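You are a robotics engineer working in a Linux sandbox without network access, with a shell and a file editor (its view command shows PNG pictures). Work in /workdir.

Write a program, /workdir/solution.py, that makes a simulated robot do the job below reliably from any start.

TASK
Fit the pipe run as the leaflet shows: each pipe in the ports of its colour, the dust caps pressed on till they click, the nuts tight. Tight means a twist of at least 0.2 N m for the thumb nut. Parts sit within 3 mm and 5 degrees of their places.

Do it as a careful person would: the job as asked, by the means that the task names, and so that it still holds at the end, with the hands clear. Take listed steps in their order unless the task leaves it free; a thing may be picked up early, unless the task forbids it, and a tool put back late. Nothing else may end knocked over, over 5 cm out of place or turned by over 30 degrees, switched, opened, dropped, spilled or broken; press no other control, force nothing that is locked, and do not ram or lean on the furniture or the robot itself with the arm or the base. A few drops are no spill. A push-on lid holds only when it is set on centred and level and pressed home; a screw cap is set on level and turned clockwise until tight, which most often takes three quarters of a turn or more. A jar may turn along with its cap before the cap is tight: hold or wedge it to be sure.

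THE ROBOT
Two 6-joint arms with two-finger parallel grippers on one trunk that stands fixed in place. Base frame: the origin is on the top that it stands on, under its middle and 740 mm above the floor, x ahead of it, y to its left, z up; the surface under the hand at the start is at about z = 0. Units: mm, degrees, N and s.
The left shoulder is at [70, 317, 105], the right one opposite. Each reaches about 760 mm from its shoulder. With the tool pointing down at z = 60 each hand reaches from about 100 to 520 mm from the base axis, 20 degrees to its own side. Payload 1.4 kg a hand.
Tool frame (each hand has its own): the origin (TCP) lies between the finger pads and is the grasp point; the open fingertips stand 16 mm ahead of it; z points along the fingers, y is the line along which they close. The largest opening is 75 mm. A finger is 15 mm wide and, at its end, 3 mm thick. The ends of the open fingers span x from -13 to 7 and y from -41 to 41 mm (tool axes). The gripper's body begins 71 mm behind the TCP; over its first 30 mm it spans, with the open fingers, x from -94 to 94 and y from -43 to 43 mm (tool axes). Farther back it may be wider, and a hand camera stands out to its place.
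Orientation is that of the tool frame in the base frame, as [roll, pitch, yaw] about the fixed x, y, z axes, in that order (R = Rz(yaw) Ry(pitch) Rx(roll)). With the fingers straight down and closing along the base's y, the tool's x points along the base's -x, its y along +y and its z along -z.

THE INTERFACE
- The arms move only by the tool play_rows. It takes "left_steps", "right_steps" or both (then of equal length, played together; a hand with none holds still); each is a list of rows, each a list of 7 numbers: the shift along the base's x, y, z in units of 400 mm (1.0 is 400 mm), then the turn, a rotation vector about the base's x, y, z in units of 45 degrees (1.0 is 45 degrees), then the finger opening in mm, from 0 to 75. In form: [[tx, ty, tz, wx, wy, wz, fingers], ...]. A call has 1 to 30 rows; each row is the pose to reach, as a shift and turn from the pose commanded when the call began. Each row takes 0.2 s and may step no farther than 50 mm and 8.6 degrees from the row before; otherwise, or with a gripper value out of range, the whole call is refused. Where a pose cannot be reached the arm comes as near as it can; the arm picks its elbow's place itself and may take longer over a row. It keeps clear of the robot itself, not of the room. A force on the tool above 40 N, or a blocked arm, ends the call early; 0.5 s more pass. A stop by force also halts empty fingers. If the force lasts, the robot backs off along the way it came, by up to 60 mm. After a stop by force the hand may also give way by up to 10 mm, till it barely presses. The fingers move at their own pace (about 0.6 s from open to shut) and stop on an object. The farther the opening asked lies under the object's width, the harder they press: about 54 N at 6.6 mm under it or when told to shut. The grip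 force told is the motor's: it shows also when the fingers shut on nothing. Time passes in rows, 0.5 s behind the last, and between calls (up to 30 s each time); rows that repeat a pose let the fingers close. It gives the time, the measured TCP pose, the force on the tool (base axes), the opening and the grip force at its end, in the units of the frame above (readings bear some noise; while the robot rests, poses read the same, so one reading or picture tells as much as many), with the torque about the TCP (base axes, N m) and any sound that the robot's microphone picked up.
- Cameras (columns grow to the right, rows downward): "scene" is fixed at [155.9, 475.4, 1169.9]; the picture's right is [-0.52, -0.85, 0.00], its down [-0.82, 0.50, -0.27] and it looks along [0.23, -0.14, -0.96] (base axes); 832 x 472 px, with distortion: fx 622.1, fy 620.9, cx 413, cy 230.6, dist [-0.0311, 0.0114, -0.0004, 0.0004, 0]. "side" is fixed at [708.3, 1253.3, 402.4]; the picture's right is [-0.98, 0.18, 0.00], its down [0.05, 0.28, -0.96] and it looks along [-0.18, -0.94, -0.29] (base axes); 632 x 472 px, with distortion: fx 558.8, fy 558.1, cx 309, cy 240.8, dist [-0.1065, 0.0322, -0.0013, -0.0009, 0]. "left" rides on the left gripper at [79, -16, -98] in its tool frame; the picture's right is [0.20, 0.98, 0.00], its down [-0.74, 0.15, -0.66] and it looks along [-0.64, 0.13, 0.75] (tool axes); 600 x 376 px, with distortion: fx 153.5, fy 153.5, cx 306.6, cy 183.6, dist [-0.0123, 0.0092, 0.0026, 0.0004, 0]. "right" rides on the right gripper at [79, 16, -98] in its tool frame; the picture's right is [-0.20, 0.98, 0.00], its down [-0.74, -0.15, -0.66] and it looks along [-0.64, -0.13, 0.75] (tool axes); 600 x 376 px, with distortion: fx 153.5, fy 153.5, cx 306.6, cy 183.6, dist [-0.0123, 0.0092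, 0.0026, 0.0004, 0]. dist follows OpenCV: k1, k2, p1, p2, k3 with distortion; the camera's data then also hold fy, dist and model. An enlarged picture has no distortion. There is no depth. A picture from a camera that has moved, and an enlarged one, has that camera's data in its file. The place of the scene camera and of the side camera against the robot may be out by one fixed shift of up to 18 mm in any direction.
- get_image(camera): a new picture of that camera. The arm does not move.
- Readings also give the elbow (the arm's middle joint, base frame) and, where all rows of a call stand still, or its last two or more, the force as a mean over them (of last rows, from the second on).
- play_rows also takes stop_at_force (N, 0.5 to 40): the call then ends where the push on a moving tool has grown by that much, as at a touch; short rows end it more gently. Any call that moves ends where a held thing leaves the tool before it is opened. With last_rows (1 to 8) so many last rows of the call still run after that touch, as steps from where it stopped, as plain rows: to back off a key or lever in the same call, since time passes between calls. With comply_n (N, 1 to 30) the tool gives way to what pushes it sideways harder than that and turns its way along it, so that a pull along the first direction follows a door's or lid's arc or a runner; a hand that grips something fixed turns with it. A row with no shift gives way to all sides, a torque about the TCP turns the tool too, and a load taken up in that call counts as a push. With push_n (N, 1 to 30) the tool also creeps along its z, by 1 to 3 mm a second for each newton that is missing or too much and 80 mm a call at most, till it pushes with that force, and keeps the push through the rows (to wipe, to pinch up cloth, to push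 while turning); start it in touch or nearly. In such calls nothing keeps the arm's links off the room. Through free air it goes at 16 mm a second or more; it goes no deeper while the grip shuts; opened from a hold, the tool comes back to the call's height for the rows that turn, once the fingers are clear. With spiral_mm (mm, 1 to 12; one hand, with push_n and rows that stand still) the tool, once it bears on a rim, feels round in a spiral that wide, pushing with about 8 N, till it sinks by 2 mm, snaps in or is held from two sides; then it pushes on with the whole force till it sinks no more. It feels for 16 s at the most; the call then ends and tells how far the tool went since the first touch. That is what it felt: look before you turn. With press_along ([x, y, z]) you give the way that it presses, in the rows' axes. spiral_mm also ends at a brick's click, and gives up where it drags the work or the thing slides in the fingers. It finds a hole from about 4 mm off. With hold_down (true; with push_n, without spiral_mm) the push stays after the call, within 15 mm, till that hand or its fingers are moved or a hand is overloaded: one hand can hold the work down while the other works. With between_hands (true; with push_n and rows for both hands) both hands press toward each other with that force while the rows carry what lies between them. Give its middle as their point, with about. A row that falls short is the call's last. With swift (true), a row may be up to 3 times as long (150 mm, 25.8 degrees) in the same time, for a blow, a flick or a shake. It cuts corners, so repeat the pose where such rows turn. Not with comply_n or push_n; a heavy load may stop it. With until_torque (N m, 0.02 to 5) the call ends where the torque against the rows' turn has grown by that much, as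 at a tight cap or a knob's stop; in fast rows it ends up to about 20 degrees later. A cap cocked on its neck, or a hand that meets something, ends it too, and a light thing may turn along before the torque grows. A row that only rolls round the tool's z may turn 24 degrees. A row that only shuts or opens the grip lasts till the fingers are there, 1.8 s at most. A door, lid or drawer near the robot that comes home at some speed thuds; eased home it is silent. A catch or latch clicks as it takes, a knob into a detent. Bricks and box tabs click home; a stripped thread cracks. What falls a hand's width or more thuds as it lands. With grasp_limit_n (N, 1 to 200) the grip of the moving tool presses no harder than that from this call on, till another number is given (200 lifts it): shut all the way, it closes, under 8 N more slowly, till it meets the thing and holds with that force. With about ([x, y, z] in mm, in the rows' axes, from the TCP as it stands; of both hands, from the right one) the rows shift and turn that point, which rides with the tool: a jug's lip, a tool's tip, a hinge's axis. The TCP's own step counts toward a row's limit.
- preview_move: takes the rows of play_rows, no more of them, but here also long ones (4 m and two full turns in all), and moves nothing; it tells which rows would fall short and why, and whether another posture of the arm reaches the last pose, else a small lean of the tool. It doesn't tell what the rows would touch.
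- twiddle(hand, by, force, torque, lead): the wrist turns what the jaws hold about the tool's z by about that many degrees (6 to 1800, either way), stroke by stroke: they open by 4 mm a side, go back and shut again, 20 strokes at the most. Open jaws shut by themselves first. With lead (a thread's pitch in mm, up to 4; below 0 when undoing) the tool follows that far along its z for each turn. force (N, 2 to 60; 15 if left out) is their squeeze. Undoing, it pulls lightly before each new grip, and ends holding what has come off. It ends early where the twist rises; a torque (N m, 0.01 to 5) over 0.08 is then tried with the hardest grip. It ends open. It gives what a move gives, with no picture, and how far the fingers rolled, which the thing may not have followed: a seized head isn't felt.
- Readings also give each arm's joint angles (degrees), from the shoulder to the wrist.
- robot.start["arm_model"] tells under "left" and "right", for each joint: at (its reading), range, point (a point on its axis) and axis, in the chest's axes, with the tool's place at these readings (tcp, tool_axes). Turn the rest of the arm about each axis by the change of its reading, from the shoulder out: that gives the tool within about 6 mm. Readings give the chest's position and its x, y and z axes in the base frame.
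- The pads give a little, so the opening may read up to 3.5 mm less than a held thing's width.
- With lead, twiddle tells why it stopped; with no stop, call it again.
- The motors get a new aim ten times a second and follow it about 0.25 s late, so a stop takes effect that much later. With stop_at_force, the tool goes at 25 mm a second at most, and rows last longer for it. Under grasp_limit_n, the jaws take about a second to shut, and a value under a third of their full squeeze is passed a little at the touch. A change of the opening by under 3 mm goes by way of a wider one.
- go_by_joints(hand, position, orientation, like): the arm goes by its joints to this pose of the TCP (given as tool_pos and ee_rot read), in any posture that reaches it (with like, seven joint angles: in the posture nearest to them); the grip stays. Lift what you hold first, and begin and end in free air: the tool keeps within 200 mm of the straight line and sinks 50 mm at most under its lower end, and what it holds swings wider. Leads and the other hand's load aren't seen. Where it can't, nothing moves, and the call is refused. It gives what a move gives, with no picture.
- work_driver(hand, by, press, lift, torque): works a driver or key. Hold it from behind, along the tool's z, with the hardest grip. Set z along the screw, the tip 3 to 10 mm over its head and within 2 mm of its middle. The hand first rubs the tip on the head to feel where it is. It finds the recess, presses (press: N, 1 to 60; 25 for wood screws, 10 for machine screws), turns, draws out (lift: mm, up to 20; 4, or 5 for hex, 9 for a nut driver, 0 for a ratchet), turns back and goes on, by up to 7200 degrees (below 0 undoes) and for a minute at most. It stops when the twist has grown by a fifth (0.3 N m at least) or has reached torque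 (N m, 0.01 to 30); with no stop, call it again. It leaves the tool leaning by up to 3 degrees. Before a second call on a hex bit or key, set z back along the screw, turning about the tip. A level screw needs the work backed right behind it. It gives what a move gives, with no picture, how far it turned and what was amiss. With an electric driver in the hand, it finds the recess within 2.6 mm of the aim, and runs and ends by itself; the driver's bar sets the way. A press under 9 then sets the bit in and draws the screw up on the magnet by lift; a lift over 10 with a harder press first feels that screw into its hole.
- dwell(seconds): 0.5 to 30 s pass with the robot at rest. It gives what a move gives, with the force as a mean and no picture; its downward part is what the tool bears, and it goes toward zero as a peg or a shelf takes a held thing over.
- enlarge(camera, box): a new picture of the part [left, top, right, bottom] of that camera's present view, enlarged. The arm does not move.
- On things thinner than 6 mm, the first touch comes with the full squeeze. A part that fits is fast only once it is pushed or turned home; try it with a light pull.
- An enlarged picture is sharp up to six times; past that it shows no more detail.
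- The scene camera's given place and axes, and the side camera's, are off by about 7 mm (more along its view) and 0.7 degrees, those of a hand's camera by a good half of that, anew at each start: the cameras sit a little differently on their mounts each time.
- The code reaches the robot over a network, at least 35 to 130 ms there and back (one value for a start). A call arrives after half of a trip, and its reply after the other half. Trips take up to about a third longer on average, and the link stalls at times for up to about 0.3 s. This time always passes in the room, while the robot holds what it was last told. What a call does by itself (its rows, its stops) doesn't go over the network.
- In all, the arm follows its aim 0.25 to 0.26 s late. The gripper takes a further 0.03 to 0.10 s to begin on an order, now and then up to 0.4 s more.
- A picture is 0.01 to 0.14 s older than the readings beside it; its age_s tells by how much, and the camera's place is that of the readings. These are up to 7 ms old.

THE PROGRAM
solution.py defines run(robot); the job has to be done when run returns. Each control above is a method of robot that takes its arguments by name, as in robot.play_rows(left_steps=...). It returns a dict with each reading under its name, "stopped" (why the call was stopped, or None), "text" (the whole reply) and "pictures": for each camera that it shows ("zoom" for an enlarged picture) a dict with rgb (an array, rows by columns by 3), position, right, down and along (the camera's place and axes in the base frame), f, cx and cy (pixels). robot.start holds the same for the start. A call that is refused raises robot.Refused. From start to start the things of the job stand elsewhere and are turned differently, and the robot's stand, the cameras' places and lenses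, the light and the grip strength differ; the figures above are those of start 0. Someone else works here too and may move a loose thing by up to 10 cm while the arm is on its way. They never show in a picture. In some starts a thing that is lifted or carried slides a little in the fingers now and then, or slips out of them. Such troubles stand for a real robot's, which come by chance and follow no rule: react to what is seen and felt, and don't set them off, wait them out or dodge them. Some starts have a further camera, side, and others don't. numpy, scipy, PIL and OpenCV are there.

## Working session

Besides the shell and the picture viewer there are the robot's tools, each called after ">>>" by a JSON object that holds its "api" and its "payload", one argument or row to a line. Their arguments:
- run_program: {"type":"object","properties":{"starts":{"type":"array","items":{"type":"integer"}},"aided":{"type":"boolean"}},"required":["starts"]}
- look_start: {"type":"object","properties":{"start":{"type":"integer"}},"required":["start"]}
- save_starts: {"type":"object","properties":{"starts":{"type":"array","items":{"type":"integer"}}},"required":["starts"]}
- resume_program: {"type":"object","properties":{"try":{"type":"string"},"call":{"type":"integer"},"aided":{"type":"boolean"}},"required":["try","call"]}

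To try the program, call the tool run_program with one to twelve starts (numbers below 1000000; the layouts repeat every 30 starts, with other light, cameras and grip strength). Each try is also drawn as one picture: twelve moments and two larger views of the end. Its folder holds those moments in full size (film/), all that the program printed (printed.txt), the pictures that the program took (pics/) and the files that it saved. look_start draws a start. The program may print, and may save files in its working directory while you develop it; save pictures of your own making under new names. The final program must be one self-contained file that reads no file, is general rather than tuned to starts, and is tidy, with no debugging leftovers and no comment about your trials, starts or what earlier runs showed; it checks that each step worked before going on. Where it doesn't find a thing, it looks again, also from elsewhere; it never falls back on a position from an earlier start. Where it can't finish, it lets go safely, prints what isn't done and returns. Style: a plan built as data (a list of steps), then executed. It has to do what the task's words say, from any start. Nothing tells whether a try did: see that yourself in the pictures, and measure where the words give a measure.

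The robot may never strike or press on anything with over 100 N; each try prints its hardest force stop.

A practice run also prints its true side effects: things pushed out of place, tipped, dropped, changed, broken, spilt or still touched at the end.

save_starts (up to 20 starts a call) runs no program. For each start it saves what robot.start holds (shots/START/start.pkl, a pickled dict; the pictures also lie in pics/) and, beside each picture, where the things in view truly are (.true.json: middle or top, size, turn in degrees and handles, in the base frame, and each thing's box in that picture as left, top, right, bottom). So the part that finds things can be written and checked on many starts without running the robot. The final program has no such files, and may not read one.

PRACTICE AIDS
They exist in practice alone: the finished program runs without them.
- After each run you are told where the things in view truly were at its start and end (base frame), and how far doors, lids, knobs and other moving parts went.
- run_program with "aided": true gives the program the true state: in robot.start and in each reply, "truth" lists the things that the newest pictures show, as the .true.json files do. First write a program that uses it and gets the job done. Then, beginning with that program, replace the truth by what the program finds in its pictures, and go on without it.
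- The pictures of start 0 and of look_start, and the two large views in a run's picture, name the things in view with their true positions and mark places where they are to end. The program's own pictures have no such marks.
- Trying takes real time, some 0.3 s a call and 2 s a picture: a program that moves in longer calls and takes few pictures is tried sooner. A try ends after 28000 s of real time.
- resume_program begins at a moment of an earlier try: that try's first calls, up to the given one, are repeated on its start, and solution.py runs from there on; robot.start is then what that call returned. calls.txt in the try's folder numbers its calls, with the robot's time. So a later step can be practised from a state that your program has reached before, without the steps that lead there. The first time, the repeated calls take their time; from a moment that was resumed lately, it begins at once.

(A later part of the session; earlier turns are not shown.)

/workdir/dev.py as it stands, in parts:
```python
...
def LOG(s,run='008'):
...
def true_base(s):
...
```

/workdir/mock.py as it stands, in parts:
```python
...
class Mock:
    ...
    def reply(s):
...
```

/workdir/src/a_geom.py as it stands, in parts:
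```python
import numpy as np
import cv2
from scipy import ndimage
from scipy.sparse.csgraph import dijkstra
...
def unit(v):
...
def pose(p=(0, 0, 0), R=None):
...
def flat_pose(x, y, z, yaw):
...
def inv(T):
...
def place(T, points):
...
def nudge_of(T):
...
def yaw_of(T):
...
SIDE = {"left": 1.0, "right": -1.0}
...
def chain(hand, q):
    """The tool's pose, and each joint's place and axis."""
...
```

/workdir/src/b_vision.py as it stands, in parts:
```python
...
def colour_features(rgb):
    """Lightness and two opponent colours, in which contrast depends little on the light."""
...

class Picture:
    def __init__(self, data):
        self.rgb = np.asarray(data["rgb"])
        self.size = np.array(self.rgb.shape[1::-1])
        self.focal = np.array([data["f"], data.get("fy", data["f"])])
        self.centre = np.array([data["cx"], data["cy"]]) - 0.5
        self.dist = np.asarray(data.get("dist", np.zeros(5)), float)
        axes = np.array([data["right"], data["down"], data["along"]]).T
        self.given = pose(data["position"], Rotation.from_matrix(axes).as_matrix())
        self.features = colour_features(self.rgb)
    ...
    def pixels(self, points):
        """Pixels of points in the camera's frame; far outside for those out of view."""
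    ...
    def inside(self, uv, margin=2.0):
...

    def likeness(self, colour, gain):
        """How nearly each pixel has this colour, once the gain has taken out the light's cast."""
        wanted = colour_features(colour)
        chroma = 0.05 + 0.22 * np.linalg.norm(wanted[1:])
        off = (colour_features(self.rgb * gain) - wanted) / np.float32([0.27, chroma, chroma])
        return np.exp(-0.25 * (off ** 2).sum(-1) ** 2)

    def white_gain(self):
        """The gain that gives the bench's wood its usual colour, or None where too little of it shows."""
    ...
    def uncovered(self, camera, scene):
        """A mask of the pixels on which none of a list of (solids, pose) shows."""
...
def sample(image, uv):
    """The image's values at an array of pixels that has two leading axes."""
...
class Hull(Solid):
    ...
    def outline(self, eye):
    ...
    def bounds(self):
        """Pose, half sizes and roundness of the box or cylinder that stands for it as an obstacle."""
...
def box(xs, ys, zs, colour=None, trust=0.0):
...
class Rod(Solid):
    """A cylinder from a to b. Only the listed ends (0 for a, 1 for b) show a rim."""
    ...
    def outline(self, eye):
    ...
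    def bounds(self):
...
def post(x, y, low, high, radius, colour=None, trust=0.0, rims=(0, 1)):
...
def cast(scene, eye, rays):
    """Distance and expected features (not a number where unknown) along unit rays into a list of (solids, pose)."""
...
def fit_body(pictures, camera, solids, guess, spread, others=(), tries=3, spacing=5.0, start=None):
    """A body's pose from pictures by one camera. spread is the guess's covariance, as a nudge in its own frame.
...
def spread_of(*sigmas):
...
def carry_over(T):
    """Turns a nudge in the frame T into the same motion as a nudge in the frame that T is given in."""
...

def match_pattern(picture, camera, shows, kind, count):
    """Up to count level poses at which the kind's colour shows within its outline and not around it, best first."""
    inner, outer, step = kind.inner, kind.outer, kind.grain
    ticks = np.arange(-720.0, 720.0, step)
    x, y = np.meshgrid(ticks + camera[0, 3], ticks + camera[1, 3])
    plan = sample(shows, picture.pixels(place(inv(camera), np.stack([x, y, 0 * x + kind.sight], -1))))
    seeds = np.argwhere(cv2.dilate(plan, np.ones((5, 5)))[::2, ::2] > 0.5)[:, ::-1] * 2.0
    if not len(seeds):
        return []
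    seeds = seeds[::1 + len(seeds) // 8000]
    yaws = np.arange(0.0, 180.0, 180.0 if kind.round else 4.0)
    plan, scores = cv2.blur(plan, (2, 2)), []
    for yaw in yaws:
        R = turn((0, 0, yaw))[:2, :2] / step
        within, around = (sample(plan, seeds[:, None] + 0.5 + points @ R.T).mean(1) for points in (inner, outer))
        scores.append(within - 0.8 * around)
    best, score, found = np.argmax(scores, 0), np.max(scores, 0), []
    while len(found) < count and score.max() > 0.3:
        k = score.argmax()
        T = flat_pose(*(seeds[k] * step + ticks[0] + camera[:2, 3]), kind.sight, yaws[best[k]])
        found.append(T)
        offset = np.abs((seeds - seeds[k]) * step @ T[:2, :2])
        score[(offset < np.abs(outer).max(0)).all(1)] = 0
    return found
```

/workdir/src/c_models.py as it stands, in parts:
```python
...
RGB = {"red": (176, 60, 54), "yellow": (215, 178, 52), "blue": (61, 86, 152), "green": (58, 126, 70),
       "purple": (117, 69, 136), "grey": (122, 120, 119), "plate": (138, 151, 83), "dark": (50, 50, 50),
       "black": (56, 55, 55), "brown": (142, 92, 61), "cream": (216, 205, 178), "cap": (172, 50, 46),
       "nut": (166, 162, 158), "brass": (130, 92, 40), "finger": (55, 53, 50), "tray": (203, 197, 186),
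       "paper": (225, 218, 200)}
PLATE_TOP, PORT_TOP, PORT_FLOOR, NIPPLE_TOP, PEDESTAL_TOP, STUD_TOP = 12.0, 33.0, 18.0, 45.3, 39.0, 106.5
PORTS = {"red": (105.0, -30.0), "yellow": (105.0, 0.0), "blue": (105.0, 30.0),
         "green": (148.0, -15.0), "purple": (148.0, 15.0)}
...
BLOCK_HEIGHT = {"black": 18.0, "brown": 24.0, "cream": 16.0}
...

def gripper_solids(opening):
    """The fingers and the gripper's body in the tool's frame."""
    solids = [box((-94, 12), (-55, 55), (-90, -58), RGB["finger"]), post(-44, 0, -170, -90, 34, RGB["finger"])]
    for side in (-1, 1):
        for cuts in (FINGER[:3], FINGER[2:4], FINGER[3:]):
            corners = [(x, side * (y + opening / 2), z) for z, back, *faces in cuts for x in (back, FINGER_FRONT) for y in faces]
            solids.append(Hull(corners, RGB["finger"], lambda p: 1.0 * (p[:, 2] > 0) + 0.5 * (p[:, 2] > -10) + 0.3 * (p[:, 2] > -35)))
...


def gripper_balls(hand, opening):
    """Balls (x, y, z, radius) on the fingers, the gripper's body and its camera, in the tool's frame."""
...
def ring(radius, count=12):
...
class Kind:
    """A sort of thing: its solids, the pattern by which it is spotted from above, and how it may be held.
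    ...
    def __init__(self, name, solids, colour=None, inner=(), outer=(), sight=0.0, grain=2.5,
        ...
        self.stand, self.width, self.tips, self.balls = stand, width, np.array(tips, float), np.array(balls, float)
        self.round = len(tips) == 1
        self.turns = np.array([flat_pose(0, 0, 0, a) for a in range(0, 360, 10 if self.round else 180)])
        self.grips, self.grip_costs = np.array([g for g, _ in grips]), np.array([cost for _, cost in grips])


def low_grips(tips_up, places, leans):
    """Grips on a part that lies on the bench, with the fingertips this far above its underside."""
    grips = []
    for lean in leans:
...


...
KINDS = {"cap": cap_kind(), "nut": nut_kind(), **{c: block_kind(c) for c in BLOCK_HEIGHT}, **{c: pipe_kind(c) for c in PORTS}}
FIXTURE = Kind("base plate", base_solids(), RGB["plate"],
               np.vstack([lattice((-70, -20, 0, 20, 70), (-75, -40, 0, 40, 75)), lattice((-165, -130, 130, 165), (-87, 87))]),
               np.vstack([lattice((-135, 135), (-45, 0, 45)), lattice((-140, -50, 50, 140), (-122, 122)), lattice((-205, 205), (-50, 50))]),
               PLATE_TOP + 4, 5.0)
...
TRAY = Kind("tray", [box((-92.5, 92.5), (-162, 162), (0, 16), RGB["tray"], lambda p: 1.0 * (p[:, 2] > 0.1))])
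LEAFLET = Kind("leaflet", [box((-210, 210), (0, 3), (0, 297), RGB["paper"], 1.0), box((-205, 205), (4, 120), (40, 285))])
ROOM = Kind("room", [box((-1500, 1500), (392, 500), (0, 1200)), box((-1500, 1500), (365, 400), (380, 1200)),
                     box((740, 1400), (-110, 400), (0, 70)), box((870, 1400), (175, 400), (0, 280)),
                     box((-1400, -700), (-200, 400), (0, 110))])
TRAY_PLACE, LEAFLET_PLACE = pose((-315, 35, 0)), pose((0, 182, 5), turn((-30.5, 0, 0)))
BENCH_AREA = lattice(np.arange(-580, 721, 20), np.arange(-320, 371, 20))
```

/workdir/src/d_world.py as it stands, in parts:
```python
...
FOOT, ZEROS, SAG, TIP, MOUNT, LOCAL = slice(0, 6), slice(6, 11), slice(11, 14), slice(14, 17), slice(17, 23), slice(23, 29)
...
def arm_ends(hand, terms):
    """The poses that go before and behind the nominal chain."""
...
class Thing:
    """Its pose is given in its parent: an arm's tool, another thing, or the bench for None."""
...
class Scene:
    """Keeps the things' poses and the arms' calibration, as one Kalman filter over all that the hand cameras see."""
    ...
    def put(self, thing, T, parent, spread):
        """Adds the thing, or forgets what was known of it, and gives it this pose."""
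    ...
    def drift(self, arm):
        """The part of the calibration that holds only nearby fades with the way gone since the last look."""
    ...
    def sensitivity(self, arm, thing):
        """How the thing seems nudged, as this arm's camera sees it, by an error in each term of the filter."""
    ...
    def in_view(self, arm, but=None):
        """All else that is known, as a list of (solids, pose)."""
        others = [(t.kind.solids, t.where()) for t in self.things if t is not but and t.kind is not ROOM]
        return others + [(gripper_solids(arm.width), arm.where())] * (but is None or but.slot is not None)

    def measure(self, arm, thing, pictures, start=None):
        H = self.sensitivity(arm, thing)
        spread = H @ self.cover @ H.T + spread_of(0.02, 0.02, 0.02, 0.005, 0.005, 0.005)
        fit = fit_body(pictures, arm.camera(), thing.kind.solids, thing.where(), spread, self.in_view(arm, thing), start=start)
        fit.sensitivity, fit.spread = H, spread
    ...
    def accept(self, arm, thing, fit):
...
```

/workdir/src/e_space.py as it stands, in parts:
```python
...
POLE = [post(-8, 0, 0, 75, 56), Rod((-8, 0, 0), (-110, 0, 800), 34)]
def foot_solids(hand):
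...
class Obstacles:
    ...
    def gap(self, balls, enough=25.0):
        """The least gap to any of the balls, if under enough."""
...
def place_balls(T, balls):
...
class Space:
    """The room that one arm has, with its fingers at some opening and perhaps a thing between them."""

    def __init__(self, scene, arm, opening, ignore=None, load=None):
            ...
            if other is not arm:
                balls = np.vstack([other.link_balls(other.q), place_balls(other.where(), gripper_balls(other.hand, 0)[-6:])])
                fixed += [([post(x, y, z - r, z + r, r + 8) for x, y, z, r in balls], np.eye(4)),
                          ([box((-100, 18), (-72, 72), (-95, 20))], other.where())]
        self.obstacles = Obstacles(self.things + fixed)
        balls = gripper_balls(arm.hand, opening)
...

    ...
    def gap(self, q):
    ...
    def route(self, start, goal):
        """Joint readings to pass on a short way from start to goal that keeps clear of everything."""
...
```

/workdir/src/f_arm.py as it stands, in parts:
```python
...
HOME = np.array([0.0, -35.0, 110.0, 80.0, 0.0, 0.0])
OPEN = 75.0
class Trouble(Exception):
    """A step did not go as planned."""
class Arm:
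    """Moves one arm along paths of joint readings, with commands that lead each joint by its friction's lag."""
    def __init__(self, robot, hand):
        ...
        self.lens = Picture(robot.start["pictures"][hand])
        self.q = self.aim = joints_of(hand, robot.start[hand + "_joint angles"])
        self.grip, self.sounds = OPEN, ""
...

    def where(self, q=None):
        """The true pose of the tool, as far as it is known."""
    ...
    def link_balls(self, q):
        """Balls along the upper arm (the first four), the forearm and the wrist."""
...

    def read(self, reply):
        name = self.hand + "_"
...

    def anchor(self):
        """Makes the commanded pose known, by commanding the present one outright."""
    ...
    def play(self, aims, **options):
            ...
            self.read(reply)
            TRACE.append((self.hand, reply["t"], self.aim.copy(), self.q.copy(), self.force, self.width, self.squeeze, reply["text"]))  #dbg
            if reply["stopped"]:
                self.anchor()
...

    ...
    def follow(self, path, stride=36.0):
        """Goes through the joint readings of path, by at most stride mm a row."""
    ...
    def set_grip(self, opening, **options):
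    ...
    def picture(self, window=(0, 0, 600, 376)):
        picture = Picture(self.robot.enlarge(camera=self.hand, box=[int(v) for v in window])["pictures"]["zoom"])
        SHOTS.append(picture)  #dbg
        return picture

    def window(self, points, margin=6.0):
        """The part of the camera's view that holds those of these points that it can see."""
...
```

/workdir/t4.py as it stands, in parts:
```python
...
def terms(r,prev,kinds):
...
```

View /workdir/v/a.png

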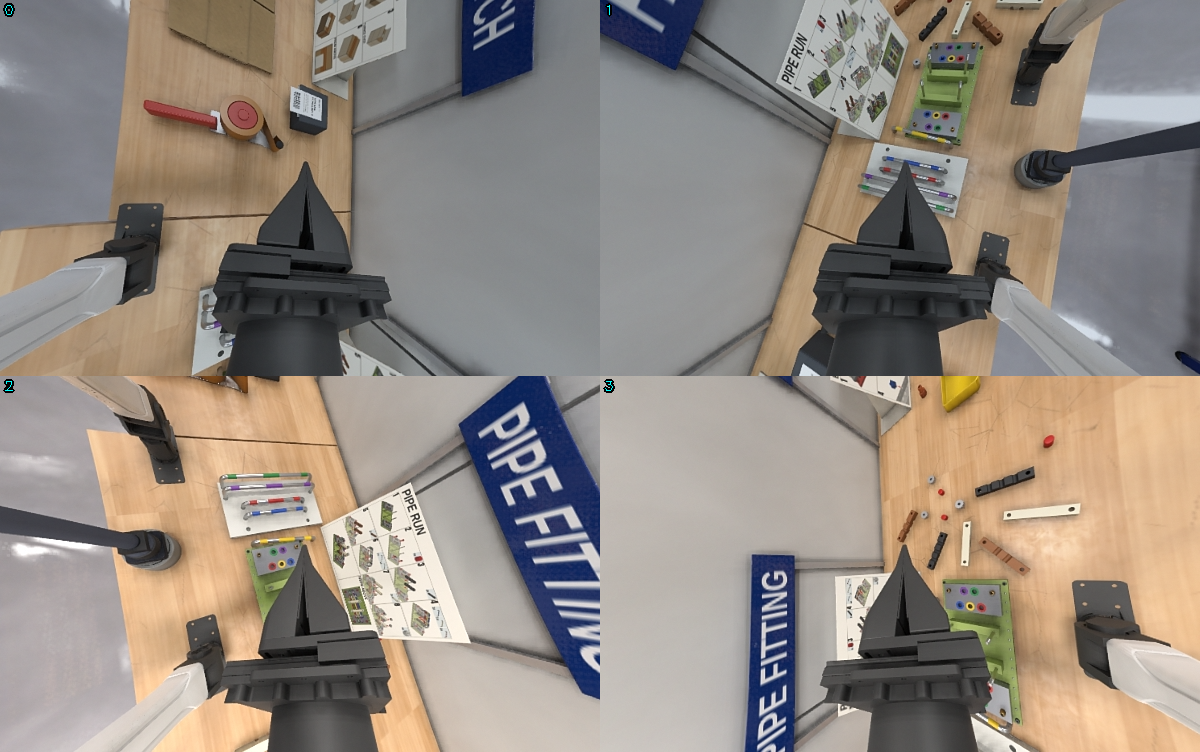

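View /workdir/v/b.png

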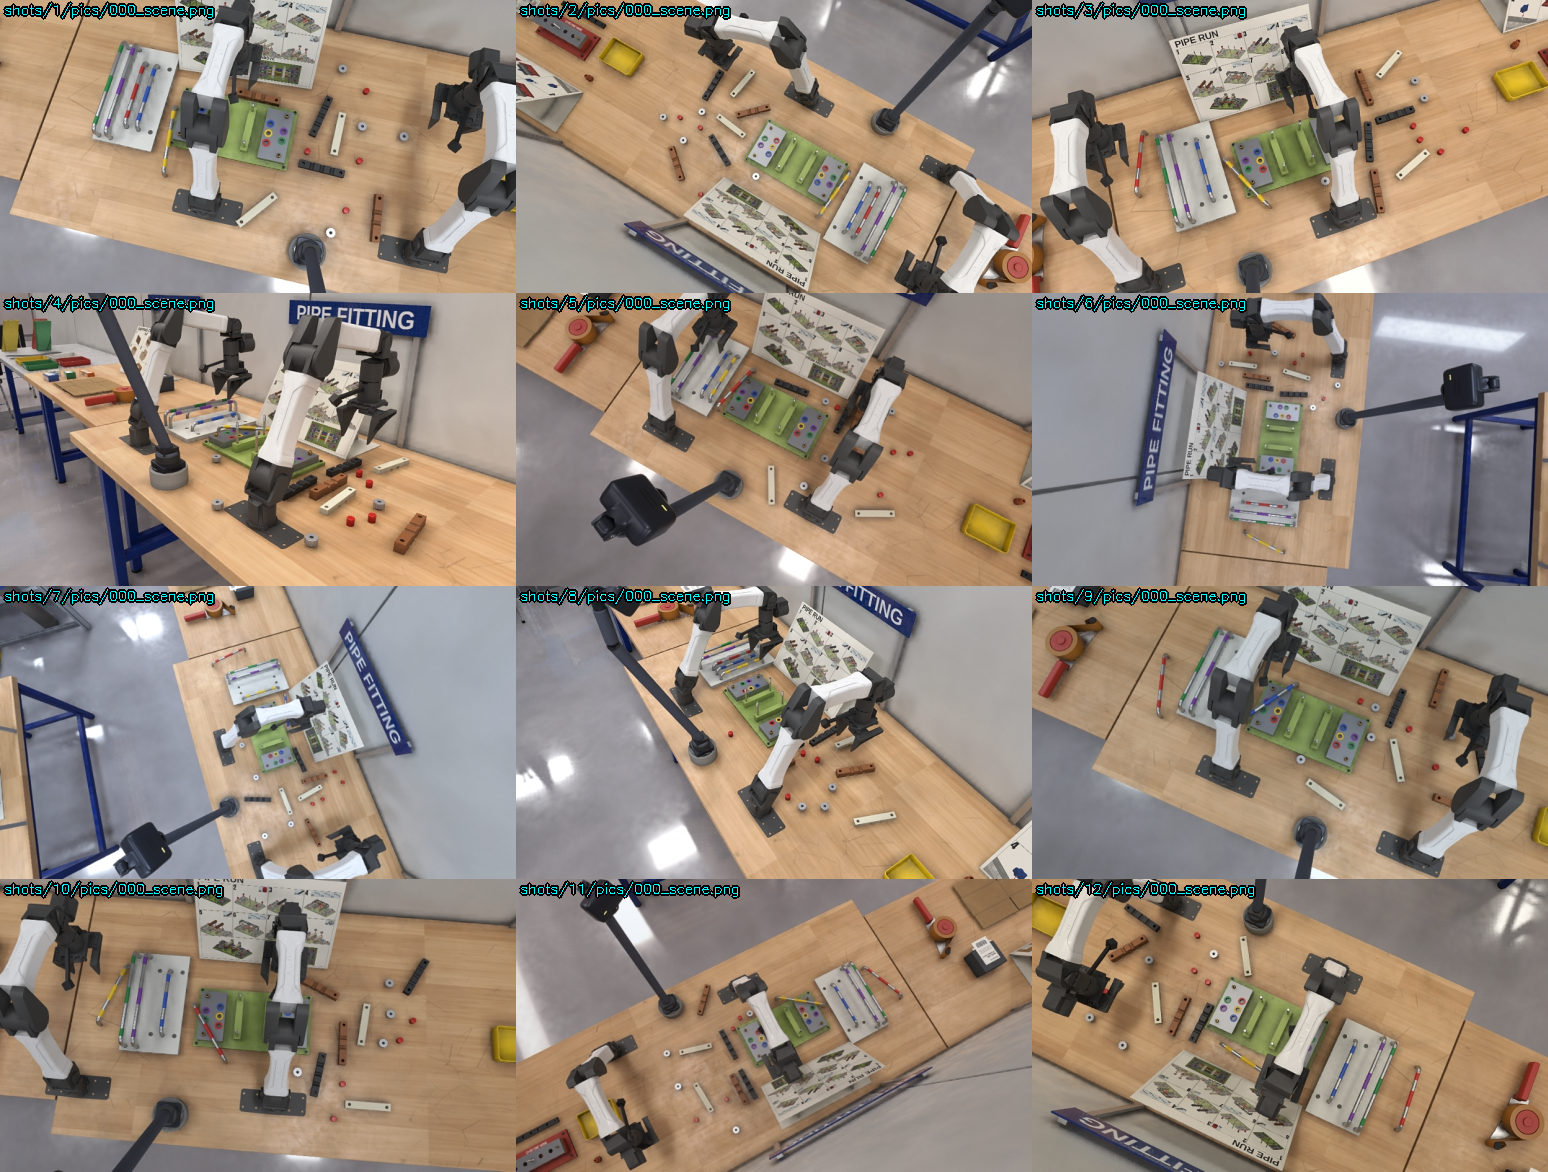

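```bash
cd /workdir && python3 - <<'E'
import re
def sub(f,a,b,n=1):
    s=open(f).read(); assert a in s,(f,a); open(f,'w').write(s.replace(a,b) if n==0 else s.replace(a,b,n))
f='src/b_vision.py'
sub(f,'''    def likeness(self, colour, gain):
        """How nearly each pixel has this colour, once the gain has taken out the light's cast."""
        wanted = colour_features(colour)
        chroma = 0.05 + 0.22 * np.linalg.norm(wanted[1:])
        off = (colour_features(self.rgb * gain) - wanted) / np.float32([0.27, chroma, chroma])
        return np.exp(-0.25 * (off ** 2).sum(-1) ** 2)

''','')
sub(f,'''class Picture:
''','''def likeness(rgb, colour):
    """How nearly each pixel has this colour, from 0 to 1."""
    wanted = colour_features(colour)
    chroma = 0.05 + 0.22 * np.linalg.norm(wanted[1:])
    off = (colour_features(rgb) - wanted) / np.float32([0.27, chroma, chroma])
    return np.exp(-0.25 * (off ** 2).sum(-1) ** 2)


class Picture:
''')
sub(f,'''def match_pattern(picture, camera, shows, kind, count):
    """Up to count level poses at which the kind's colour shows within its outline and not around it, best first."""''',
'''def match_pattern(pictures, masks, camera, gain, kind, count):
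    """Up to count upright poses at which the kind's colour shows within its outline and not around it, best first."""''')
sub(f,'''    plan = sample(shows, picture.pixels(place(inv(camera), np.stack([x, y, 0 * x + kind.sight], -1))))
''','''    level = place(inv(camera), np.stack([x, y, 0 * x + kind.sight], -1))
    plan = np.max([sample(likeness(p.rgb * gain, kind.colour) * mask, p.pixels(level)) for p, mask in zip(pictures, masks)], 0)
''')
sub(f,"camera[:2, 3]), kind.sight, yaws","camera[:2, 3]), kind.stand, yaws")
sub('src/a_geom.py','import numpy as np\nimport cv2\n','from functools import lru_cache\n\nimport cv2\nimport numpy as np\n')
f='src/c_models.py'
sub(f,'def gripper_solids(opening):','@lru_cache(64)\ndef gripper_solids(opening):')
sub(f,'''        self.round = len(tips) == 1
''','''        self.round = len(tips) == 1
        ends = np.array([place(T, [-half, half]) for T, half, _ in (solid.bounds() for solid in solids)]).reshape(-1, 3)
        self.low, self.high = ends.min(0), ends.max(0)
''')
sub(f,'''

def low_grips(''','''
    def around(self, T, slack):
        """Points all over the box that holds a thing of this kind at this pose, with this much room to spare."""
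        xs, ys, zs = (np.linspace(a - slack, b + slack, n) for a, b, n in zip(self.low, self.high, (9, 5, 2)))
        return place(T, [(x, y, z) for x in xs for y in ys for z in zs])

    def lifted(self, T, pattern):
        """Where the points of a pattern lie on a thing at this pose."""
        return place(T, np.c_[pattern, np.full(len(pattern), self.sight - self.stand)])


def low_grips(''')
f='src/d_world.py'
sub(f,'''        others = [(t.kind.solids, t.where()) for t in self.things if t is not but and t.kind is not ROOM]
        return others + [(gripper_solids(arm.width), arm.where())] * (but is None or but.slot is not None)
''','''        others = [(t.kind.solids, t.where()) for t in self.things if t is not but and t.kind is not ROOM]
        return others + self.robot_solids(arm) * (but is None or but.slot is not None)

    def robot_solids(self, arm, q=None):
        """The whole robot as a list of (solids, pose), with this arm at the readings q if they are given."""
        return [(POLE, np.eye(4))] + [part for each in self.arms for part in each.solids(q if each is arm else None)]
''')
f='src/e_space.py'
sub(f,'''                balls = np.vstack([other.link_balls(other.q), place_balls(other.where(), gripper_balls(other.hand, 0)[-6:])])
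                fixed += [([post(x, y, z - r, z + r, r + 8) for x, y, z, r in balls], np.eye(4)),
                          ([box((-100, 18), (-72, 72), (-95, 20))], other.where())]
''','''                tool = other.where(other.rest)
                balls = np.vstack([other.link_balls(other.rest), place_balls(tool, gripper_balls(other.hand, 0)[-6:])])
                fixed += [([post(x, y, z - r, z + r, r + 8) for x, y, z, r in balls], np.eye(4)),
                          ([box((-100, 18), (-72, 72), (-95, 20))], tool)]
''')
sub(f,'''"""The room that one arm has, with its fingers at some opening and perhaps a thing between them."""''','''"""The room that one arm has while the other rests, with its fingers at some opening and perhaps a load between them."""''')
f='src/f_arm.py'
sub(f,"self.q = self.aim = joints_of","self.q = self.aim = self.rest = joints_of")
sub(f,'''    def read(self, reply):''','''    def solids(self, q=None):
        """The arm as a list of (solids, pose), for what it hides."""
        q = self.q if q is None else q
        _, shoulder, elbow, knuckle, wrist, _ = chain(self.hand, q)[1]
        links = [Rod(shoulder, elbow, 40), Rod(elbow, knuckle, 40), Rod(knuckle, wrist, 36)] + foot_solids(self.hand)
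        return [(links, arm_ends(self.hand, self.terms)[0]), (gripper_solids(self.width), self.where(q))]

    def read(self, reply):''')
sub(f,'''            TRACE.append((self.hand, reply["t"], self.aim.copy(), self.q.copy(), self.force, self.width, self.squeeze, reply["text"]))  #dbg
''','''            dbg_play(self, reply)  #dbg
''')
sub(f,'''        SHOTS.append(picture)  #dbg
''','''        dbg_picture(picture)  #dbg
''')
E
cat > src/g_see.py <<'E'


# ---------------------------------------------------------------- looking

SCAN_POSTURES = np.array([(-25, 85, 85, 45, -100), (-25, 85, 85, -45, 100)], float)
QUARTERS = [(0, 0, 300, 188), (300, 0, 600, 188), (0, 188, 300, 376), (300, 188, 600, 376)]
FINGER_WINDOW = (210, 120, 410, 246)


def resting_spread(kind, shift, yaw):
    """How a thing that stands on the bench may lie about its upright pose. A pipe may stand on the tray or astride the plate."""
    if kind.stand:
        return spread_of(shift, shift, 8, 2.5, 4, yaw)
    return spread_of(shift, shift, 0.3, 0.1, 0.1, 0.01 if kind.round else yaw)


class Lookout:
    """Moves the arms about and looks at things with the hand cameras."""

    def __init__(self, robot):
        self.arms = [Arm(robot, hand) for hand in SIDE]
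        self.scene = Scene(self.arms)
        self.fixture, self.tray, self.leaflet = (Thing(kind, np.eye(4)) for kind in (FIXTURE, TRAY, LEAFLET))
        self.parts = []

    def held_by(self, arm):
        return next((thing for thing in self.scene.things if thing.parent is arm), None)

    def travel(self, arm, q):
        """Takes the arm to these readings by a free way, once the other arm is at rest."""
        for other in self.arms:
            if other is not arm and np.abs(other.q - other.rest).max() > 3:
                self.travel(other, other.rest)
        held = self.held_by(arm)
        load = None if held is None else place_balls(held.pose, held.kind.balls)
        arm.follow(Space(self.scene, arm, arm.width, load=load).route(arm.q, q))

    def share_of(self, arm, picture, points, colour, but=None):
        """How far the picture shows this colour at those of the points that nothing hides, and how many of them these are."""
        camera = arm.camera()
        uv, rays = picture.pixels(place(inv(camera), points)), points - camera[:3, 3]
        depth = cast(self.scene.in_view(arm, but), camera[:3, 3], unit(rays))[0]
        seen = picture.inside(uv) & (depth > np.linalg.norm(rays, axis=1) - 3)
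        like = likeness(sample(picture.rgb, uv[None])[0] * arm.gain, colour)
        return (like * seen).sum() / max(1, seen.sum()), seen.mean()

    def shows(self, arm, picture, thing, T):
        """Whether the thing's colour fills its outline at this pose, and ends there."""
        kind = thing.kind
        if kind.colour is None:
            return True
        within, around = (self.share_of(arm, picture, kind.lifted(T, p), kind.colour, thing) for p in (kind.inner, kind.outer))
        dbg("shows", kind.name, within, around)  #dbg
        return within[1] > 0.3 and within[0] - around[0] > 0.3

    def snap(self, arm, thing, points=None):
        """A close picture of the thing, or of these points, wide enough for what is uncertain."""
        self.scene.drift(arm)
        H = self.scene.sensitivity(arm, thing)
        slack = 2 + 2 * np.sqrt(np.trace((H @ self.scene.cover @ H.T)[:3, :3]) / 3)
        return arm.picture(arm.window(thing.kind.around(thing.where(), slack) if points is None else points))

    def correct(self, arm, thing, pictures, least=0.4, coloured=False):
        """Corrects what is known by how the pictures show the thing, and tells whether they do."""
        fit = self.scene.measure(arm, thing, pictures)
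        seen = fit.support >= least and fit.count >= 8 and (not coloured or self.shows(arm, pictures[0], thing, fit.pose))
        dbg_fit("correct", self, arm, thing, pictures, fit, seen)  #dbg
        if seen:
            self.scene.accept(arm, thing, fit)
        return seen

    def check_camera(self, arm):
        """Finds how the camera sits on its mount, from the fingers' outline."""
        for opening in (OPEN, 20.0):
            arm.set_grip(opening)
            fingers = Thing(Kind("fingers", gripper_solids(arm.width)), np.eye(4), arm)
            if not self.correct(arm, fingers, [arm.picture(FINGER_WINDOW)], 0.3):
                raise Trouble(f"the {arm.hand} camera does not show the fingers")

    def wide_view(self, arm, windows):
        self.scene.drift(arm)
        pictures = [arm.picture(window) for window in windows]
        gains = [gain for gain in (picture.white_gain() for picture in pictures) if gain is not None]
        if gains:
            arm.gain = np.median(gains, 0)
        return pictures

    def sightings(self, arm, pictures, kind, count):
        """Poses at which a thing of this kind seems to stand, leaving out what is known to be something else."""
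        beneath = (FIXTURE, TRAY, ROOM) if kind.stand else (ROOM,)
        known = [(t.kind.solids, t.where()) for t in self.scene.things if t.kind is not kind and t.kind not in beneath]
        masks = [p.uncovered(arm.camera(), known + self.scene.robot_solids(arm)) for p in pictures]
        return match_pattern(pictures, masks, arm.camera(), arm.gain, kind, count)

    def identify(self, arm, thing, T):
        """Looks closely at a pose where the thing seems to stand, and notes it there if it does."""
        kind = thing.kind
        picture = arm.picture(arm.window(kind.around(T, 14)))
        others = [(t.kind.solids, t.where()) for t in self.scene.things if t.kind is not ROOM] + self.scene.robot_solids(arm)
        spread = resting_spread(kind, 4, 2.5) + spread_of(0, 0, 1, 0.3, 0.3, 0) * (60 if kind is FIXTURE else 6)
        if kind is FIXTURE:
            fits = [fit_body([picture], arm.camera(), kind.solids, T @ half, spread, others) for half in kind.turns]
            fit = max(fits, key=lambda f: f.support * self.port_colours(arm, picture, f.pose))
            seen = self.port_colours(arm, picture, fit.pose) > 0.45
        else:
            fit = fit_body([picture], arm.camera(), kind.solids, T, spread, others)
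            seen = self.shows(arm, picture, Thing(kind, fit.pose, level=True), fit.pose) if False else self.shows(arm, picture, thing, fit.pose)
        seen = seen and fit.support > 0.4 and fit.count > 10
        dbg_fit("identify", self, arm, thing, [picture], fit, seen, T)  #dbg
        if seen:
            upright = flat_pose(*fit.pose[:2, 3], kind.stand, yaw_of(fit.pose))
            self.scene.put(thing, upright, None, resting_spread(kind, 40, 10))
            self.scene.accept(arm, thing, self.scene.measure(arm, thing, [picture], start=fit.pose))
        return seen

    def port_colours(self, arm, picture, T):
        """How well the rings around the ports have their colours with the plate at this pose."""
        shares = []
        for colour, (x, y) in PORTS.items():
            points = np.vstack([np.c_[ring(9.4) + (end * x, y), np.full(12, PORT_TOP + 0.3)] for end in (-1, 1)])
            shares.append(self.share_of(arm, picture, place(T, points), RGB[colour])[0])
        dbg("ports", np.array(shares))  #dbg
        return np.mean(shares)

    def find_fixture(self):
        """Looks all round with the arms drawn in, since the walls are not known until the base plate is."""
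        starts = [arm.q[0] for arm in self.arms]
        for swing in (0, -45, 45, -90, 90):
            for arm, start in zip(self.arms, starts):
                for posture in SCAN_POSTURES:
                    arm.follow([np.r_[np.clip(start + swing * SIDE[arm.hand], -120, 120), posture]])
                    arm.rest = arm.q
                    pictures = self.wide_view(arm, [(0, 0, 600, 376)])
                    if any(self.identify(arm, self.fixture, T) for T in self.sightings(arm, pictures, FIXTURE, 2)):
                        return
        raise Trouble("the base plate was not found")

    def get_bearings(self):
        for arm in self.arms:
            arm.anchor()
            arm.follow([np.r_[arm.q[0], HOME[1:]]])
            arm.rest = arm.q
            self.check_camera(arm)
        self.find_fixture()
        leaning = carry_over(inv(pose(R=LEAFLET_PLACE[:3, :3])))
        self.scene.put(Thing(ROOM, np.eye(4)), np.eye(4), self.fixture, np.zeros((6, 6)))
        self.scene.put(self.tray, TRAY_PLACE, self.fixture, spread_of(5, 5, 0.3, 0.1, 0.1, 1))
        self.scene.put(self.leaflet, LEAFLET_PLACE, self.fixture, leaning @ spread_of(28, 16, 1, 0.7, 0.1, 4) @ leaning.T)
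        for arm in self.arms:
            space = Space(self.scene, arm, OPEN)
            rests = [np.r_[outward * SIDE[arm.hand], HOME[1:]] for outward in (90, 60, 120, 30, 0)]
            rest = max(rests, key=space.gap)
            arm.follow(space.route(arm.q, rest))
            arm.rest = rest

    def viewpoints(self, points):
        """Free scanning postures of both arms, each with how well it shows each of the points and in which quarter."""
        tall = [(t.kind.solids, t.where()) for t in (self.leaflet,)]
        found = []
        for arm in self.arms:
            space = Space(self.scene, arm, arm.width)
            for q in (np.r_[base, posture] for base in range(-100, 101, 25) for posture in SCAN_POSTURES):
                if space.gap(q) > 20:
                    camera = arm.camera(q)
                    uv, rays = arm.lens.pixels(place(inv(camera), points)), points - camera[:3, 3]
                    free = arm.lens.uncovered(camera, tall + self.scene.robot_solids(arm, q))
                    free = sample(cv2.erode(free, np.ones((13, 13)), borderValue=0), uv[None])[0]
                    quality = free * np.clip((-unit(rays)[:, 2] - 0.55) / 0.3, 0, 1)
                    found.append((arm, q, quality, (uv[:, 0] > 300) + 2 * (uv[:, 1] > 188)))
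        return found

    def on_bench(self, T):
        x, y, _ = place(inv(self.fixture.where()), T[:3, 3])
        return np.abs(BENCH_AREA - (x, y)).sum(1).min() < 30

    def spot(self, arm, pictures):
        """Finds those of the missing parts that these pictures show."""
        for kind in dict.fromkeys(part.kind for part in sorted(self.missing(), key=lambda part: -part.kind.high[0])):
            alike = [part for part in self.parts if part.kind is kind]
            poses = [T for T in self.sightings(arm, pictures, kind, len(alike) + 2) if self.on_bench(T)]
            known = [part.where()[:2, 3] for part in alike if part in self.scene.things]
            pairs = sorted((np.linalg.norm(T[:2, 3] - at), i, j) for i, T in enumerate(poses) for j, at in enumerate(known))
            matched = {}
            for distance, i, j in pairs:
                if distance < 40 and i not in matched and j not in matched.values():
                    matched[i] = j
            for i, T in enumerate(poses):
                wanted = [part for part in alike if part not in self.scene.things]
                if wanted and i not in matched:
                    self.identify(arm, wanted[0], T)

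    def missing(self):
        return [part for part in self.parts if part not in self.scene.things]

    def survey(self, near=None, views=16):
        """Looks over the bench from one viewpoint after another, first around near, until no part is missing."""
        points = place(self.fixture.where(), np.c_[BENCH_AREA, np.full(len(BENCH_AREA), 10.0)])
        centre, reach = (self.fixture.where()[:2, 3], 500) if near is None else (near[:2], 90)
        need = 0.002 + np.exp(-0.5 * (np.linalg.norm(points[:, :2] - centre, axis=1) / reach) ** 2)
        options = self.viewpoints(points)
        for _ in range(min(views, len(options))):
            if not self.missing():
                break
            gains = [need @ quality / (250 + np.abs(q - arm.q).max()) for arm, q, quality, _ in options]
            arm, q, quality, quarter = options.pop(int(np.argmax(gains)))
            self.travel(arm, q)
            self.check_furniture(arm)
            worth = np.bincount(quarter, need * quality, 4)
            self.spot(arm, self.wide_view(arm, [window for window, w in zip(QUARTERS, worth) if w >= 0.06 * worth.max()]))
            need *= 1 - 0.85 * quality

    def check_furniture(self, arm):
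        """Takes a bearing on the base plate, and on the tray and the leaflet the first time that they show well."""
        free = arm.lens.uncovered(arm.camera(), self.scene.robot_solids(arm))
        for thing in (self.fixture, self.tray, self.leaflet):
            uv = arm.lens.pixels(place(inv(arm.camera()), thing.kind.around(thing.where(), 0)))
            if not thing.fitted and sample(free, uv[None]).mean() > 0.6:
                thing.fitted = self.correct(arm, thing, [self.snap(arm, thing)]) and thing is not self.fixture
E
python3 - <<'E'
s=open('/workdir/src/g_see.py').read()
s=s.replace("self.shows(arm, picture, Thing(kind, fit.pose, level=True), fit.pose) if False else ","")
open('/workdir/src/g_see.py','w').write(s)
s=open('/workdir/src/d_world.py').read()
s=s.replace("self.robot_solids(arm) * (but is None or but.slot is not None)","self.robot_solids(arm) * (but is None or but.kind.name != \"fingers\")")
open('/workdir/src/d_world.py','w').write(s)
E
cat > src/y_dbg.py <<'E'


# ---------------------------------------------------------------- development only
import pickle, time, base64, zlib, traceback
np.set_printoptions(precision=2, suppress=True, linewidth=220)
DBG = dict(calls=0, pics=0, t=0.0, notes=[], lines=[], plays=[], snaps={}, wall=time.time())


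class Counted:
    def __init__(self, robot):
        self._robot, self.start, self.Refused = robot, robot.start, robot.Refused

    def __getattr__(self, name):
        def call(**k):
            DBG["calls"] += 1
            r = getattr(self._robot, name)(**k)
            DBG["t"] = r.get("t", DBG["t"])
            return r
        return call


def dbg(*a):
    def f(x):
        if isinstance(x, (float, np.floating)): return f"{x:.2f}"
        if isinstance(x, tuple): return "(" + " ".join(map(f, x)) + ")"
        return str(x)
    DBG["lines"].append(f"[{DBG['calls']} {DBG['t']:.0f}s] " + " ".join(map(f, a)))


def dbg_play(arm, reply):
    DBG["plays"].append(dict(call=DBG["calls"], h=arm.hand, t=reply["t"], aim=arm.aim.copy(), q=arm.q.copy(), force=arm.force, moment=reply.get(arm.hand + "_moment"), width=arm.width,
                             squeeze=arm.squeeze, text=reply["text"], T=arm.where()))


def dbg_picture(picture):
    DBG["pics"] += 1
    picture.index, picture.call = DBG["pics"], DBG["calls"]


def dbg_fit(tag, job, arm, thing, pictures, fit, seen, guess=None):
    guess = thing.where() if guess is None else guess
    dbg(tag, arm.hand[0], thing.kind.name, "pic", [p.call for p in pictures], "ok" if seen else "NO", "sup", fit.support, "n", int(fit.count), "moved", nudge_of(inv(guess) @ fit.pose).round(1),
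        "at", fit.pose[:3, 3].round())
    DBG["notes"].append(dict(tag=tag, call=DBG["calls"], h=arm.hand, kind=thing.kind.name, pics=[p.call for p in pictures], camera=arm.camera(), guess=guess, pose=fit.pose, seen=seen,
                             support=fit.support, count=fit.count, width=arm.width, tool=arm.where(), q=arm.q.copy(), gain=arm.gain, spread=getattr(fit, "spread", None),
                             others=[(t.kind.name, t.where()) for t in job.scene.things if t is not thing]))


def all_kinds():
    return {k.name: k for k in list(KINDS.values()) + [FIXTURE, TRAY, LEAFLET, ROOM]}


class Saver(pickle.Pickler):
    def persistent_id(self, o):
        if isinstance(o, Kind): return "K" + o.name
        if isinstance(o, Counted): return "R"
        if isinstance(o, Picture): return "P" + zlib.compress(pickle.dumps({k: v for k, v in vars(o).items() if k not in ("rgb", "features", "slopes")})).hex()
        if isinstance(o, type) and o.__name__ in globals() and globals()[o.__name__] is o and hasattr(o, "__dict__") and o.__module__ == Kind.__module__: return "C" + o.__name__


def dbg_snap(job, label):
    import io
    b = io.BytesIO(); Saver(b, 2).dump(job)
    DBG["snaps"][DBG["calls"]] = (label, zlib.compress(b.getvalue()))
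    dbg("SNAP", label)
    dbg_save()


def dbg_load(data, robot):
    import io

    class Loader(pickle.Unpickler):
        def persistent_load(self, k):
            if k[0] == "K": return all_kinds()[k[1:]]
            if k[0] == "C": return globals()[k[1:]]
            if k[0] == "P":
                p = Picture.__new__(Picture); vars(p).update(pickle.loads(zlib.decompress(bytes.fromhex(k[1:])))); p.rgb = np.zeros((376, 600, 3), np.uint8); return p
            return robot
    return Loader(io.BytesIO(zlib.decompress(data))).load()


def dbg_save():
    open("log.txt", "w").write("\n".join(DBG["lines"]) + "\n")
    pickle.dump({k: DBG[k] for k in ("notes", "plays", "snaps")}, open("log.pkl", "wb"))
E
cat > build.py <<'E'
import sys,glob,pickle,base64
# python3 build.py [tail.py|final] [rundir call]: library + tail -> solution.py ; with rundir+call embeds that snapshot as RESUME
a=sys.argv[1:];final=a[:1]==['final']
files=sorted(glob.glob('/workdir/src/[a-%s]_*.py'%('x' if final else 'y')))
src=''.join(open(f).read() for f in files)
if not final:
    if len(a)>2:
        S=pickle.load(open(f'/workdir/runs/{a[1]}/log.pkl','rb'))['snaps'][int(a[2])];print(S[0])
        src+=f"\nRESUME = base64.b64decode({base64.b64encode(S[1])!r})\nDBG['calls'] = {int(a[2])}\n"
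    else: src+="\nRESUME = None\n"
src+=open(a[0] if a and not final else '/workdir/src/z_run.py').read()
if final: src=''.join(l for l in src.splitlines(True) if '#dbg' not in l)
open('/workdir/solution.py','w').write(src);compile(src,'solution.py','exec');print(len(src.splitlines()),'lines')
E
cat > e5.py <<'E'

def run(robot):
    robot=Counted(robot);job=Lookout(robot)
    job.parts=[Thing(KINDS[k],np.eye(4)) for k in ['cap']*4+['nut']*4+list(BLOCK_HEIGHT)*2+list(PORTS)]
    try:
        job.get_bearings();dbg_snap(job,'bearings');job.survey();dbg_snap(job,'surveyed')
    except Exception: print(traceback.format_exc()[-900:])
    print('missing',[p.kind.name for p in job.missing()],DBG['t'],DBG['pics'],time.time()-DBG['wall'])
    dbg_save()
E
cat > t14.py <<'E'
# offline: finger fit + fixture finding + sightings on the logged survey pictures
from dev import *
from mock import Mock
for s in map(int,sys.argv[1:]):
    L=LOG(s);m=Mock(s);job=Lookout(Counted(m));DBG['lines'].clear()
    job.parts=[Thing(KINDS[k],np.eye(4)) for k in ['cap']*4+['nut']*4+list(BLOCK_HEIGHT)*2+list(PORTS)]
    A={a.hand:a for a in job.arms}
    for a in job.arms: a.q=a.rest=np.r_[90*SIDE[a.hand],HOME[1:]]
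    def P(d):
        p=Picture(d);dbg_picture(p);return p
    for l in L:
        if l['tag']=='finger' and l['width']>70 or l['tag']=='finger' and 15<l['width']<25:
            a=A[l['h']];a.q=l['q'];a.width=l['width'];t=time.time()
            job.correct(a,Thing(Kind('fingers',gripper_solids(a.width)),np.eye(4),a),[P(l['pics'][0])],.3);dbg(a.terms[MOUNT],time.time()-t)
    for l in L:
        if l['tag']=='survey':
            for a in job.arms: a.q=a.rest
            a=A[l['h']];a.q=l['q'];a.width=0;pics=[P(d) for d in l['pics']]
            def picture(window=None):
                c=(np.array(window[:2])+window[2:])/2
                if window[2]-window[0]>500: return pics[0]
                if tuple(window) in QUARTERS: return pics[1+QUARTERS.index(tuple(window))]
                return pics[1+(c[0]>300)+2*(c[1]>188)]
            a.picture=picture;t=time.time()
            if job.fixture not in job.scene.things:
                for T in job.sightings(a,job.wide_view(a,[(0,0,600,376)]),FIXTURE,2):
                    if job.identify(a,job.fixture,T):
                        leaning = carry_over(inv(pose(R=LEAFLET_PLACE[:3, :3])))
                        job.scene.put(job.tray, TRAY_PLACE, job.fixture, spread_of(5, 5, 0.3, 0.1, 0.1, 1))
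                        job.scene.put(job.leaflet, LEAFLET_PLACE, job.fixture, leaning @ spread_of(28, 16, 1, 0.7, 0.1, 4) @ leaning.T)
                        break
            if job.fixture in job.scene.things:
                job.check_furniture(a);job.spot(a,job.wide_view(a,QUARTERS))
            dbg('view',time.time()-t,a.gain)
    print('\n'.join(DBG['lines']));print(true_base(s)[:3,3],yaw_of(true_base(s)),job.fixture.pose[:3,3],yaw_of(job.fixture.pose),[p.kind.name for p in job.missing()])
E
timeout 300 python3 t14.py 2
```

```text
[0 0s] correct l fingers pic [0] ok sup 0.82 n 161 moved [ 0.5 -1.9  2.7 -0.  -0.1  0.1] at [205. 294. 199.]
[0 0s] [ 0.21  1.84  0.16  0.13  0.07 -0.05] 0.34
[0 0s] correct l fingers pic [0] ok sup 0.69 n 135 moved [ 0.1  0.   0.1  0.  -0.   0. ] at [206. 295. 202.]
[0 0s] [ 0.    1.67  0.03  0.17  0.13 -0.05] 0.04
[0 0s] correct r fingers pic [0] ok sup 0.79 n 171 moved [-5.2 -2.1  0.8  0.  -0.1  0.1] at [ 215. -301.  203.]
[0 0s] [ 6.12  1.97  2.13  0.08  0.06 -0.03] 0.25
[0 0s] correct r fingers pic [0] ok sup 0.70 n 129 moved [-0.   0.   0.   0.1 -0.   0.1] at [ 209. -299.  201.]
[0 0s] [ 6.1   1.76  2.04  0.12  0.13 -0.04] 0.05
[0 0s] view 0.03 [1.19 1.11 1.01]
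[0 0s] ports [0.   0.49 0.   0.   0.  ]
[0 0s] ports [0.98 0.87 1.   0.9  0.98]
[0 0s] ports [0.98 0.87 1.   0.9  0.98]
[0 0s] identify l base plate pic [0] ok sup 0.80 n 598 moved [  20.5    3.6   22.8    0.2  -11.6 -178.5] at [ 337. -222.   23.]
[0 0s] correct l base plate pic [0] ok sup 0.79 n 607 moved [-0.1 -0.   0.1  0.   0.  -0. ] at [ 305. -218.    0.]
[0 0s] correct l tray pic [0] ok sup 0.90 n 48 moved [-0.5  0.6 -0.   0.  -0.  -0.1] at [332.  98.   0.]
[0 0s] correct l leaflet pic [0] ok sup 0.62 n 158 moved [-1.6  1.4  4.3  0.3  0.   0.4] at [ 490. -212.    8.]
[0 0s] shows yellow pipe (0.99 1.00) (0.00 1.00)
[0 0s] identify l yellow pipe pic [0] ok sup 0.57 n 74 moved [ 1.9  2.6 -4.5 -0.4 -0.  -1.1] at [336. -39.  35.]
[0 0s] shows blue pipe (0.99 0.61) (0.00 0.73)
[0 0s] identify l blue pipe pic [0] ok sup 0.69 n 49 moved [-1.3  1.3  0.3  0.1 -0.2  1.4] at [332.  59.  39.]
[0 0s] shows black block (0.51 1.00) (0.00 1.00)
[0 0s] identify l black block pic [0] ok sup 0.83 n 57 moved [ 4.   3.7 -2.9  0.   0.2 -0.1] at [ 422. -497.   -3.]
[0 0s] shows brown block (0.58 1.00) (0.44 1.00)
[0 0s] identify l brown block pic [0] NO sup 0.89 n 60 moved [ 1.3 -7.7 -3.1  0.1  0.1  0.1] at [ 223. -471.   -3.]
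[0 0s] shows brown block (0.66 1.00) (0.25 0.78)
[0 0s] identify l brown block pic [0] NO sup 0.10 n 54 moved [-5.5  2.2  2.5 -0.   0.2  0.5] at [619.  20.   2.]
[0 0s] shows brown block (0.45 1.00) (0.59 1.00)
[0 0s] identify l brown block pic [0] NO sup 0.26 n 72 moved [ 1.5 10.7  3.  -0.1  0.2 -3.7] at [ 236. -444.    3.]
[0 0s] shows brown block (0.43 1.00) (0.03 0.67)
[0 0s] identify l brown block pic [0] NO sup 0.16 n 59 moved [-1.3  5.7 -0.8 -0.1 -0.2 -4.8] at [307. -16.  -1.]
[0 0s] shows cream block (0.96 1.00) (0.00 1.00)
[0 0s] identify l cream block pic [0] ok sup 0.87 n 64 moved [ 2.3  0.9 -1.  -0.1  0.2 -0. ] at [ 318. -510.   -1.]
[0 0s] shows thumb nut (0.85 1.00) (0.00 1.00)
[0 0s] identify l thumb nut pic [0] ok sup 0.75 n 30 moved [-0.7  3.3 -1.  -0.1 -0.1 -0. ] at [ 433. -319.   -1.]
[0 0s] view 3.48 [1.16 1.08 1.01]
[0 0s] shows green pipe (0.85 1.00) (0.00 1.00)
[0 0s] identify r green pipe pic [0] ok sup 0.74 n 88 moved [ 2.1  6.7 -6.2 -0.   0.1  1.1] at [332. 165.  57.]
[0 0s] shows purple pipe (0.97 1.00) (0.00 0.96)
[0 0s] identify r purple pipe pic [0] ok sup 0.76 n 78 moved [-1.2  1.1  0.5 -0.1 -0.8  0.4] at [333. 133.  63.]
[0 0s] shows red pipe (0.97 1.00) (0.00 1.00)
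[0 0s] identify r red pipe pic [0] ok sup 0.75 n 80 moved [-1.8  1.  -1.6 -0.1 -0.5  0.4] at [333.  98.  37.]
[0 0s] shows brown block (0.73 1.00) (0.26 0.75)
[0 0s] identify r brown block pic [0] NO sup 0.27 n 62 moved [-1.   3.   0.4 -0.  -0.   0.3] at [329. -10.   0.]
[0 0s] shows brown block (0.63 0.88) (0.14 0.44)
[0 0s] identify r brown block pic [0] NO sup 0.30 n 38 moved [-1.4 -0.9 -0.4  0.   0.   0.1] at [419.  -9.  -0.]
[0 0s] shows thumb nut (0.59 1.00) (0.35 0.67)
[0 0s] identify r thumb nut pic [0] NO sup 0.07 n 42 moved [ 1.   5.3  1.9 -0.1  0.   0. ] at [-39. 362.   2.]
[0 0s] view 2.23 [0.85 0.82 0.78]
[0 0s] shows brown block (0.99 0.73) (0.20 0.67)
[0 0s] identify r brown block pic [0] ok sup 0.62 n 48 moved [ 6.   1.8 -0.1  0.1  0.  -0.4] at [ 208. -465.   -0.]
[0 0s] shows brown block (0.47 1.00) (0.50 1.00)
[0 0s] identify r brown block pic [0] NO sup 0.40 n 52 moved [ 9.2  9.3 -2.1 -0.1 -0.  -0.8] at [ 522. -610.   -2.]
[0 0s] shows brown block (0.70 1.00) (0.37 1.00)
[0 0s] identify r brown block pic [0] NO sup 0.20 n 51 moved [ 0.3 -7.8  3.   0.1  0.1 -0.1] at [ 651. -817.    3.]
[0 0s] shows cream block (0.94 1.00) (0.00 1.00)
[0 0s] identify r cream block pic [0] ok sup 0.86 n 98 moved [-0.9 -2.7 -5.   0.   0.1 -0.2] at [ 135. -556.   -5.]
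[0 0s] shows thumb nut (0.76 1.00) (0.00 1.00)
[0 0s] identify r thumb nut pic [0] ok sup 0.84 n 39 moved [-3.   0.5 -0.3  0.  -0.  -0. ] at [ 313. -637.   -0.]
[0 0s] shows thumb nut (0.47 1.00) (0.00 1.00)
[0 0s] identify r thumb nut pic [0] ok sup 0.83 n 34 moved [-1.   1.8 -0.6 -0.  -0.   0. ] at [ 405. -756.   -1.]
[0 0s] shows thumb nut (0.49 1.00) (0.00 1.00)
[0 0s] identify r thumb nut pic [0] ok sup 0.87 n 32 moved [-3.9  1.9 -1.2  0.  -0.1 -0. ] at [ 442. -635.   -1.]
[0 0s] shows dust cap (0.83 1.00) (0.00 1.00)
[0 0s] identify r dust cap pic [0] ok sup 0.74 n 12 moved [-3.7  3.5 -1.5 -0.  -0.1 -0. ] at [ 374. -699.   -2.]
[0 0s] shows dust cap (0.90 1.00) (0.00 1.00)
[0 0s] identify r dust cap pic [0] ok sup 0.74 n 13 moved [-4.1  3.6 -1.3  0.  -0.1  0. ] at [ 368. -609.   -1.]
[0 0s] shows dust cap (0.73 1.00) (0.00 1.00)
[0 0s] identify r dust cap pic [0] ok sup 0.67 n 20 moved [ 2.6  2.8 -0.7 -0.1  0.1 -0. ] at [ 100. -725.   -1.]
[0 0s] view 1.75 [0.78 0.76 0.71]
[ 306.5 -221.     0. ] -90.0 [ 305.69 -218.6     0.03] -88.4107012466938 ['dust cap', 'black block', 'brown block']
```

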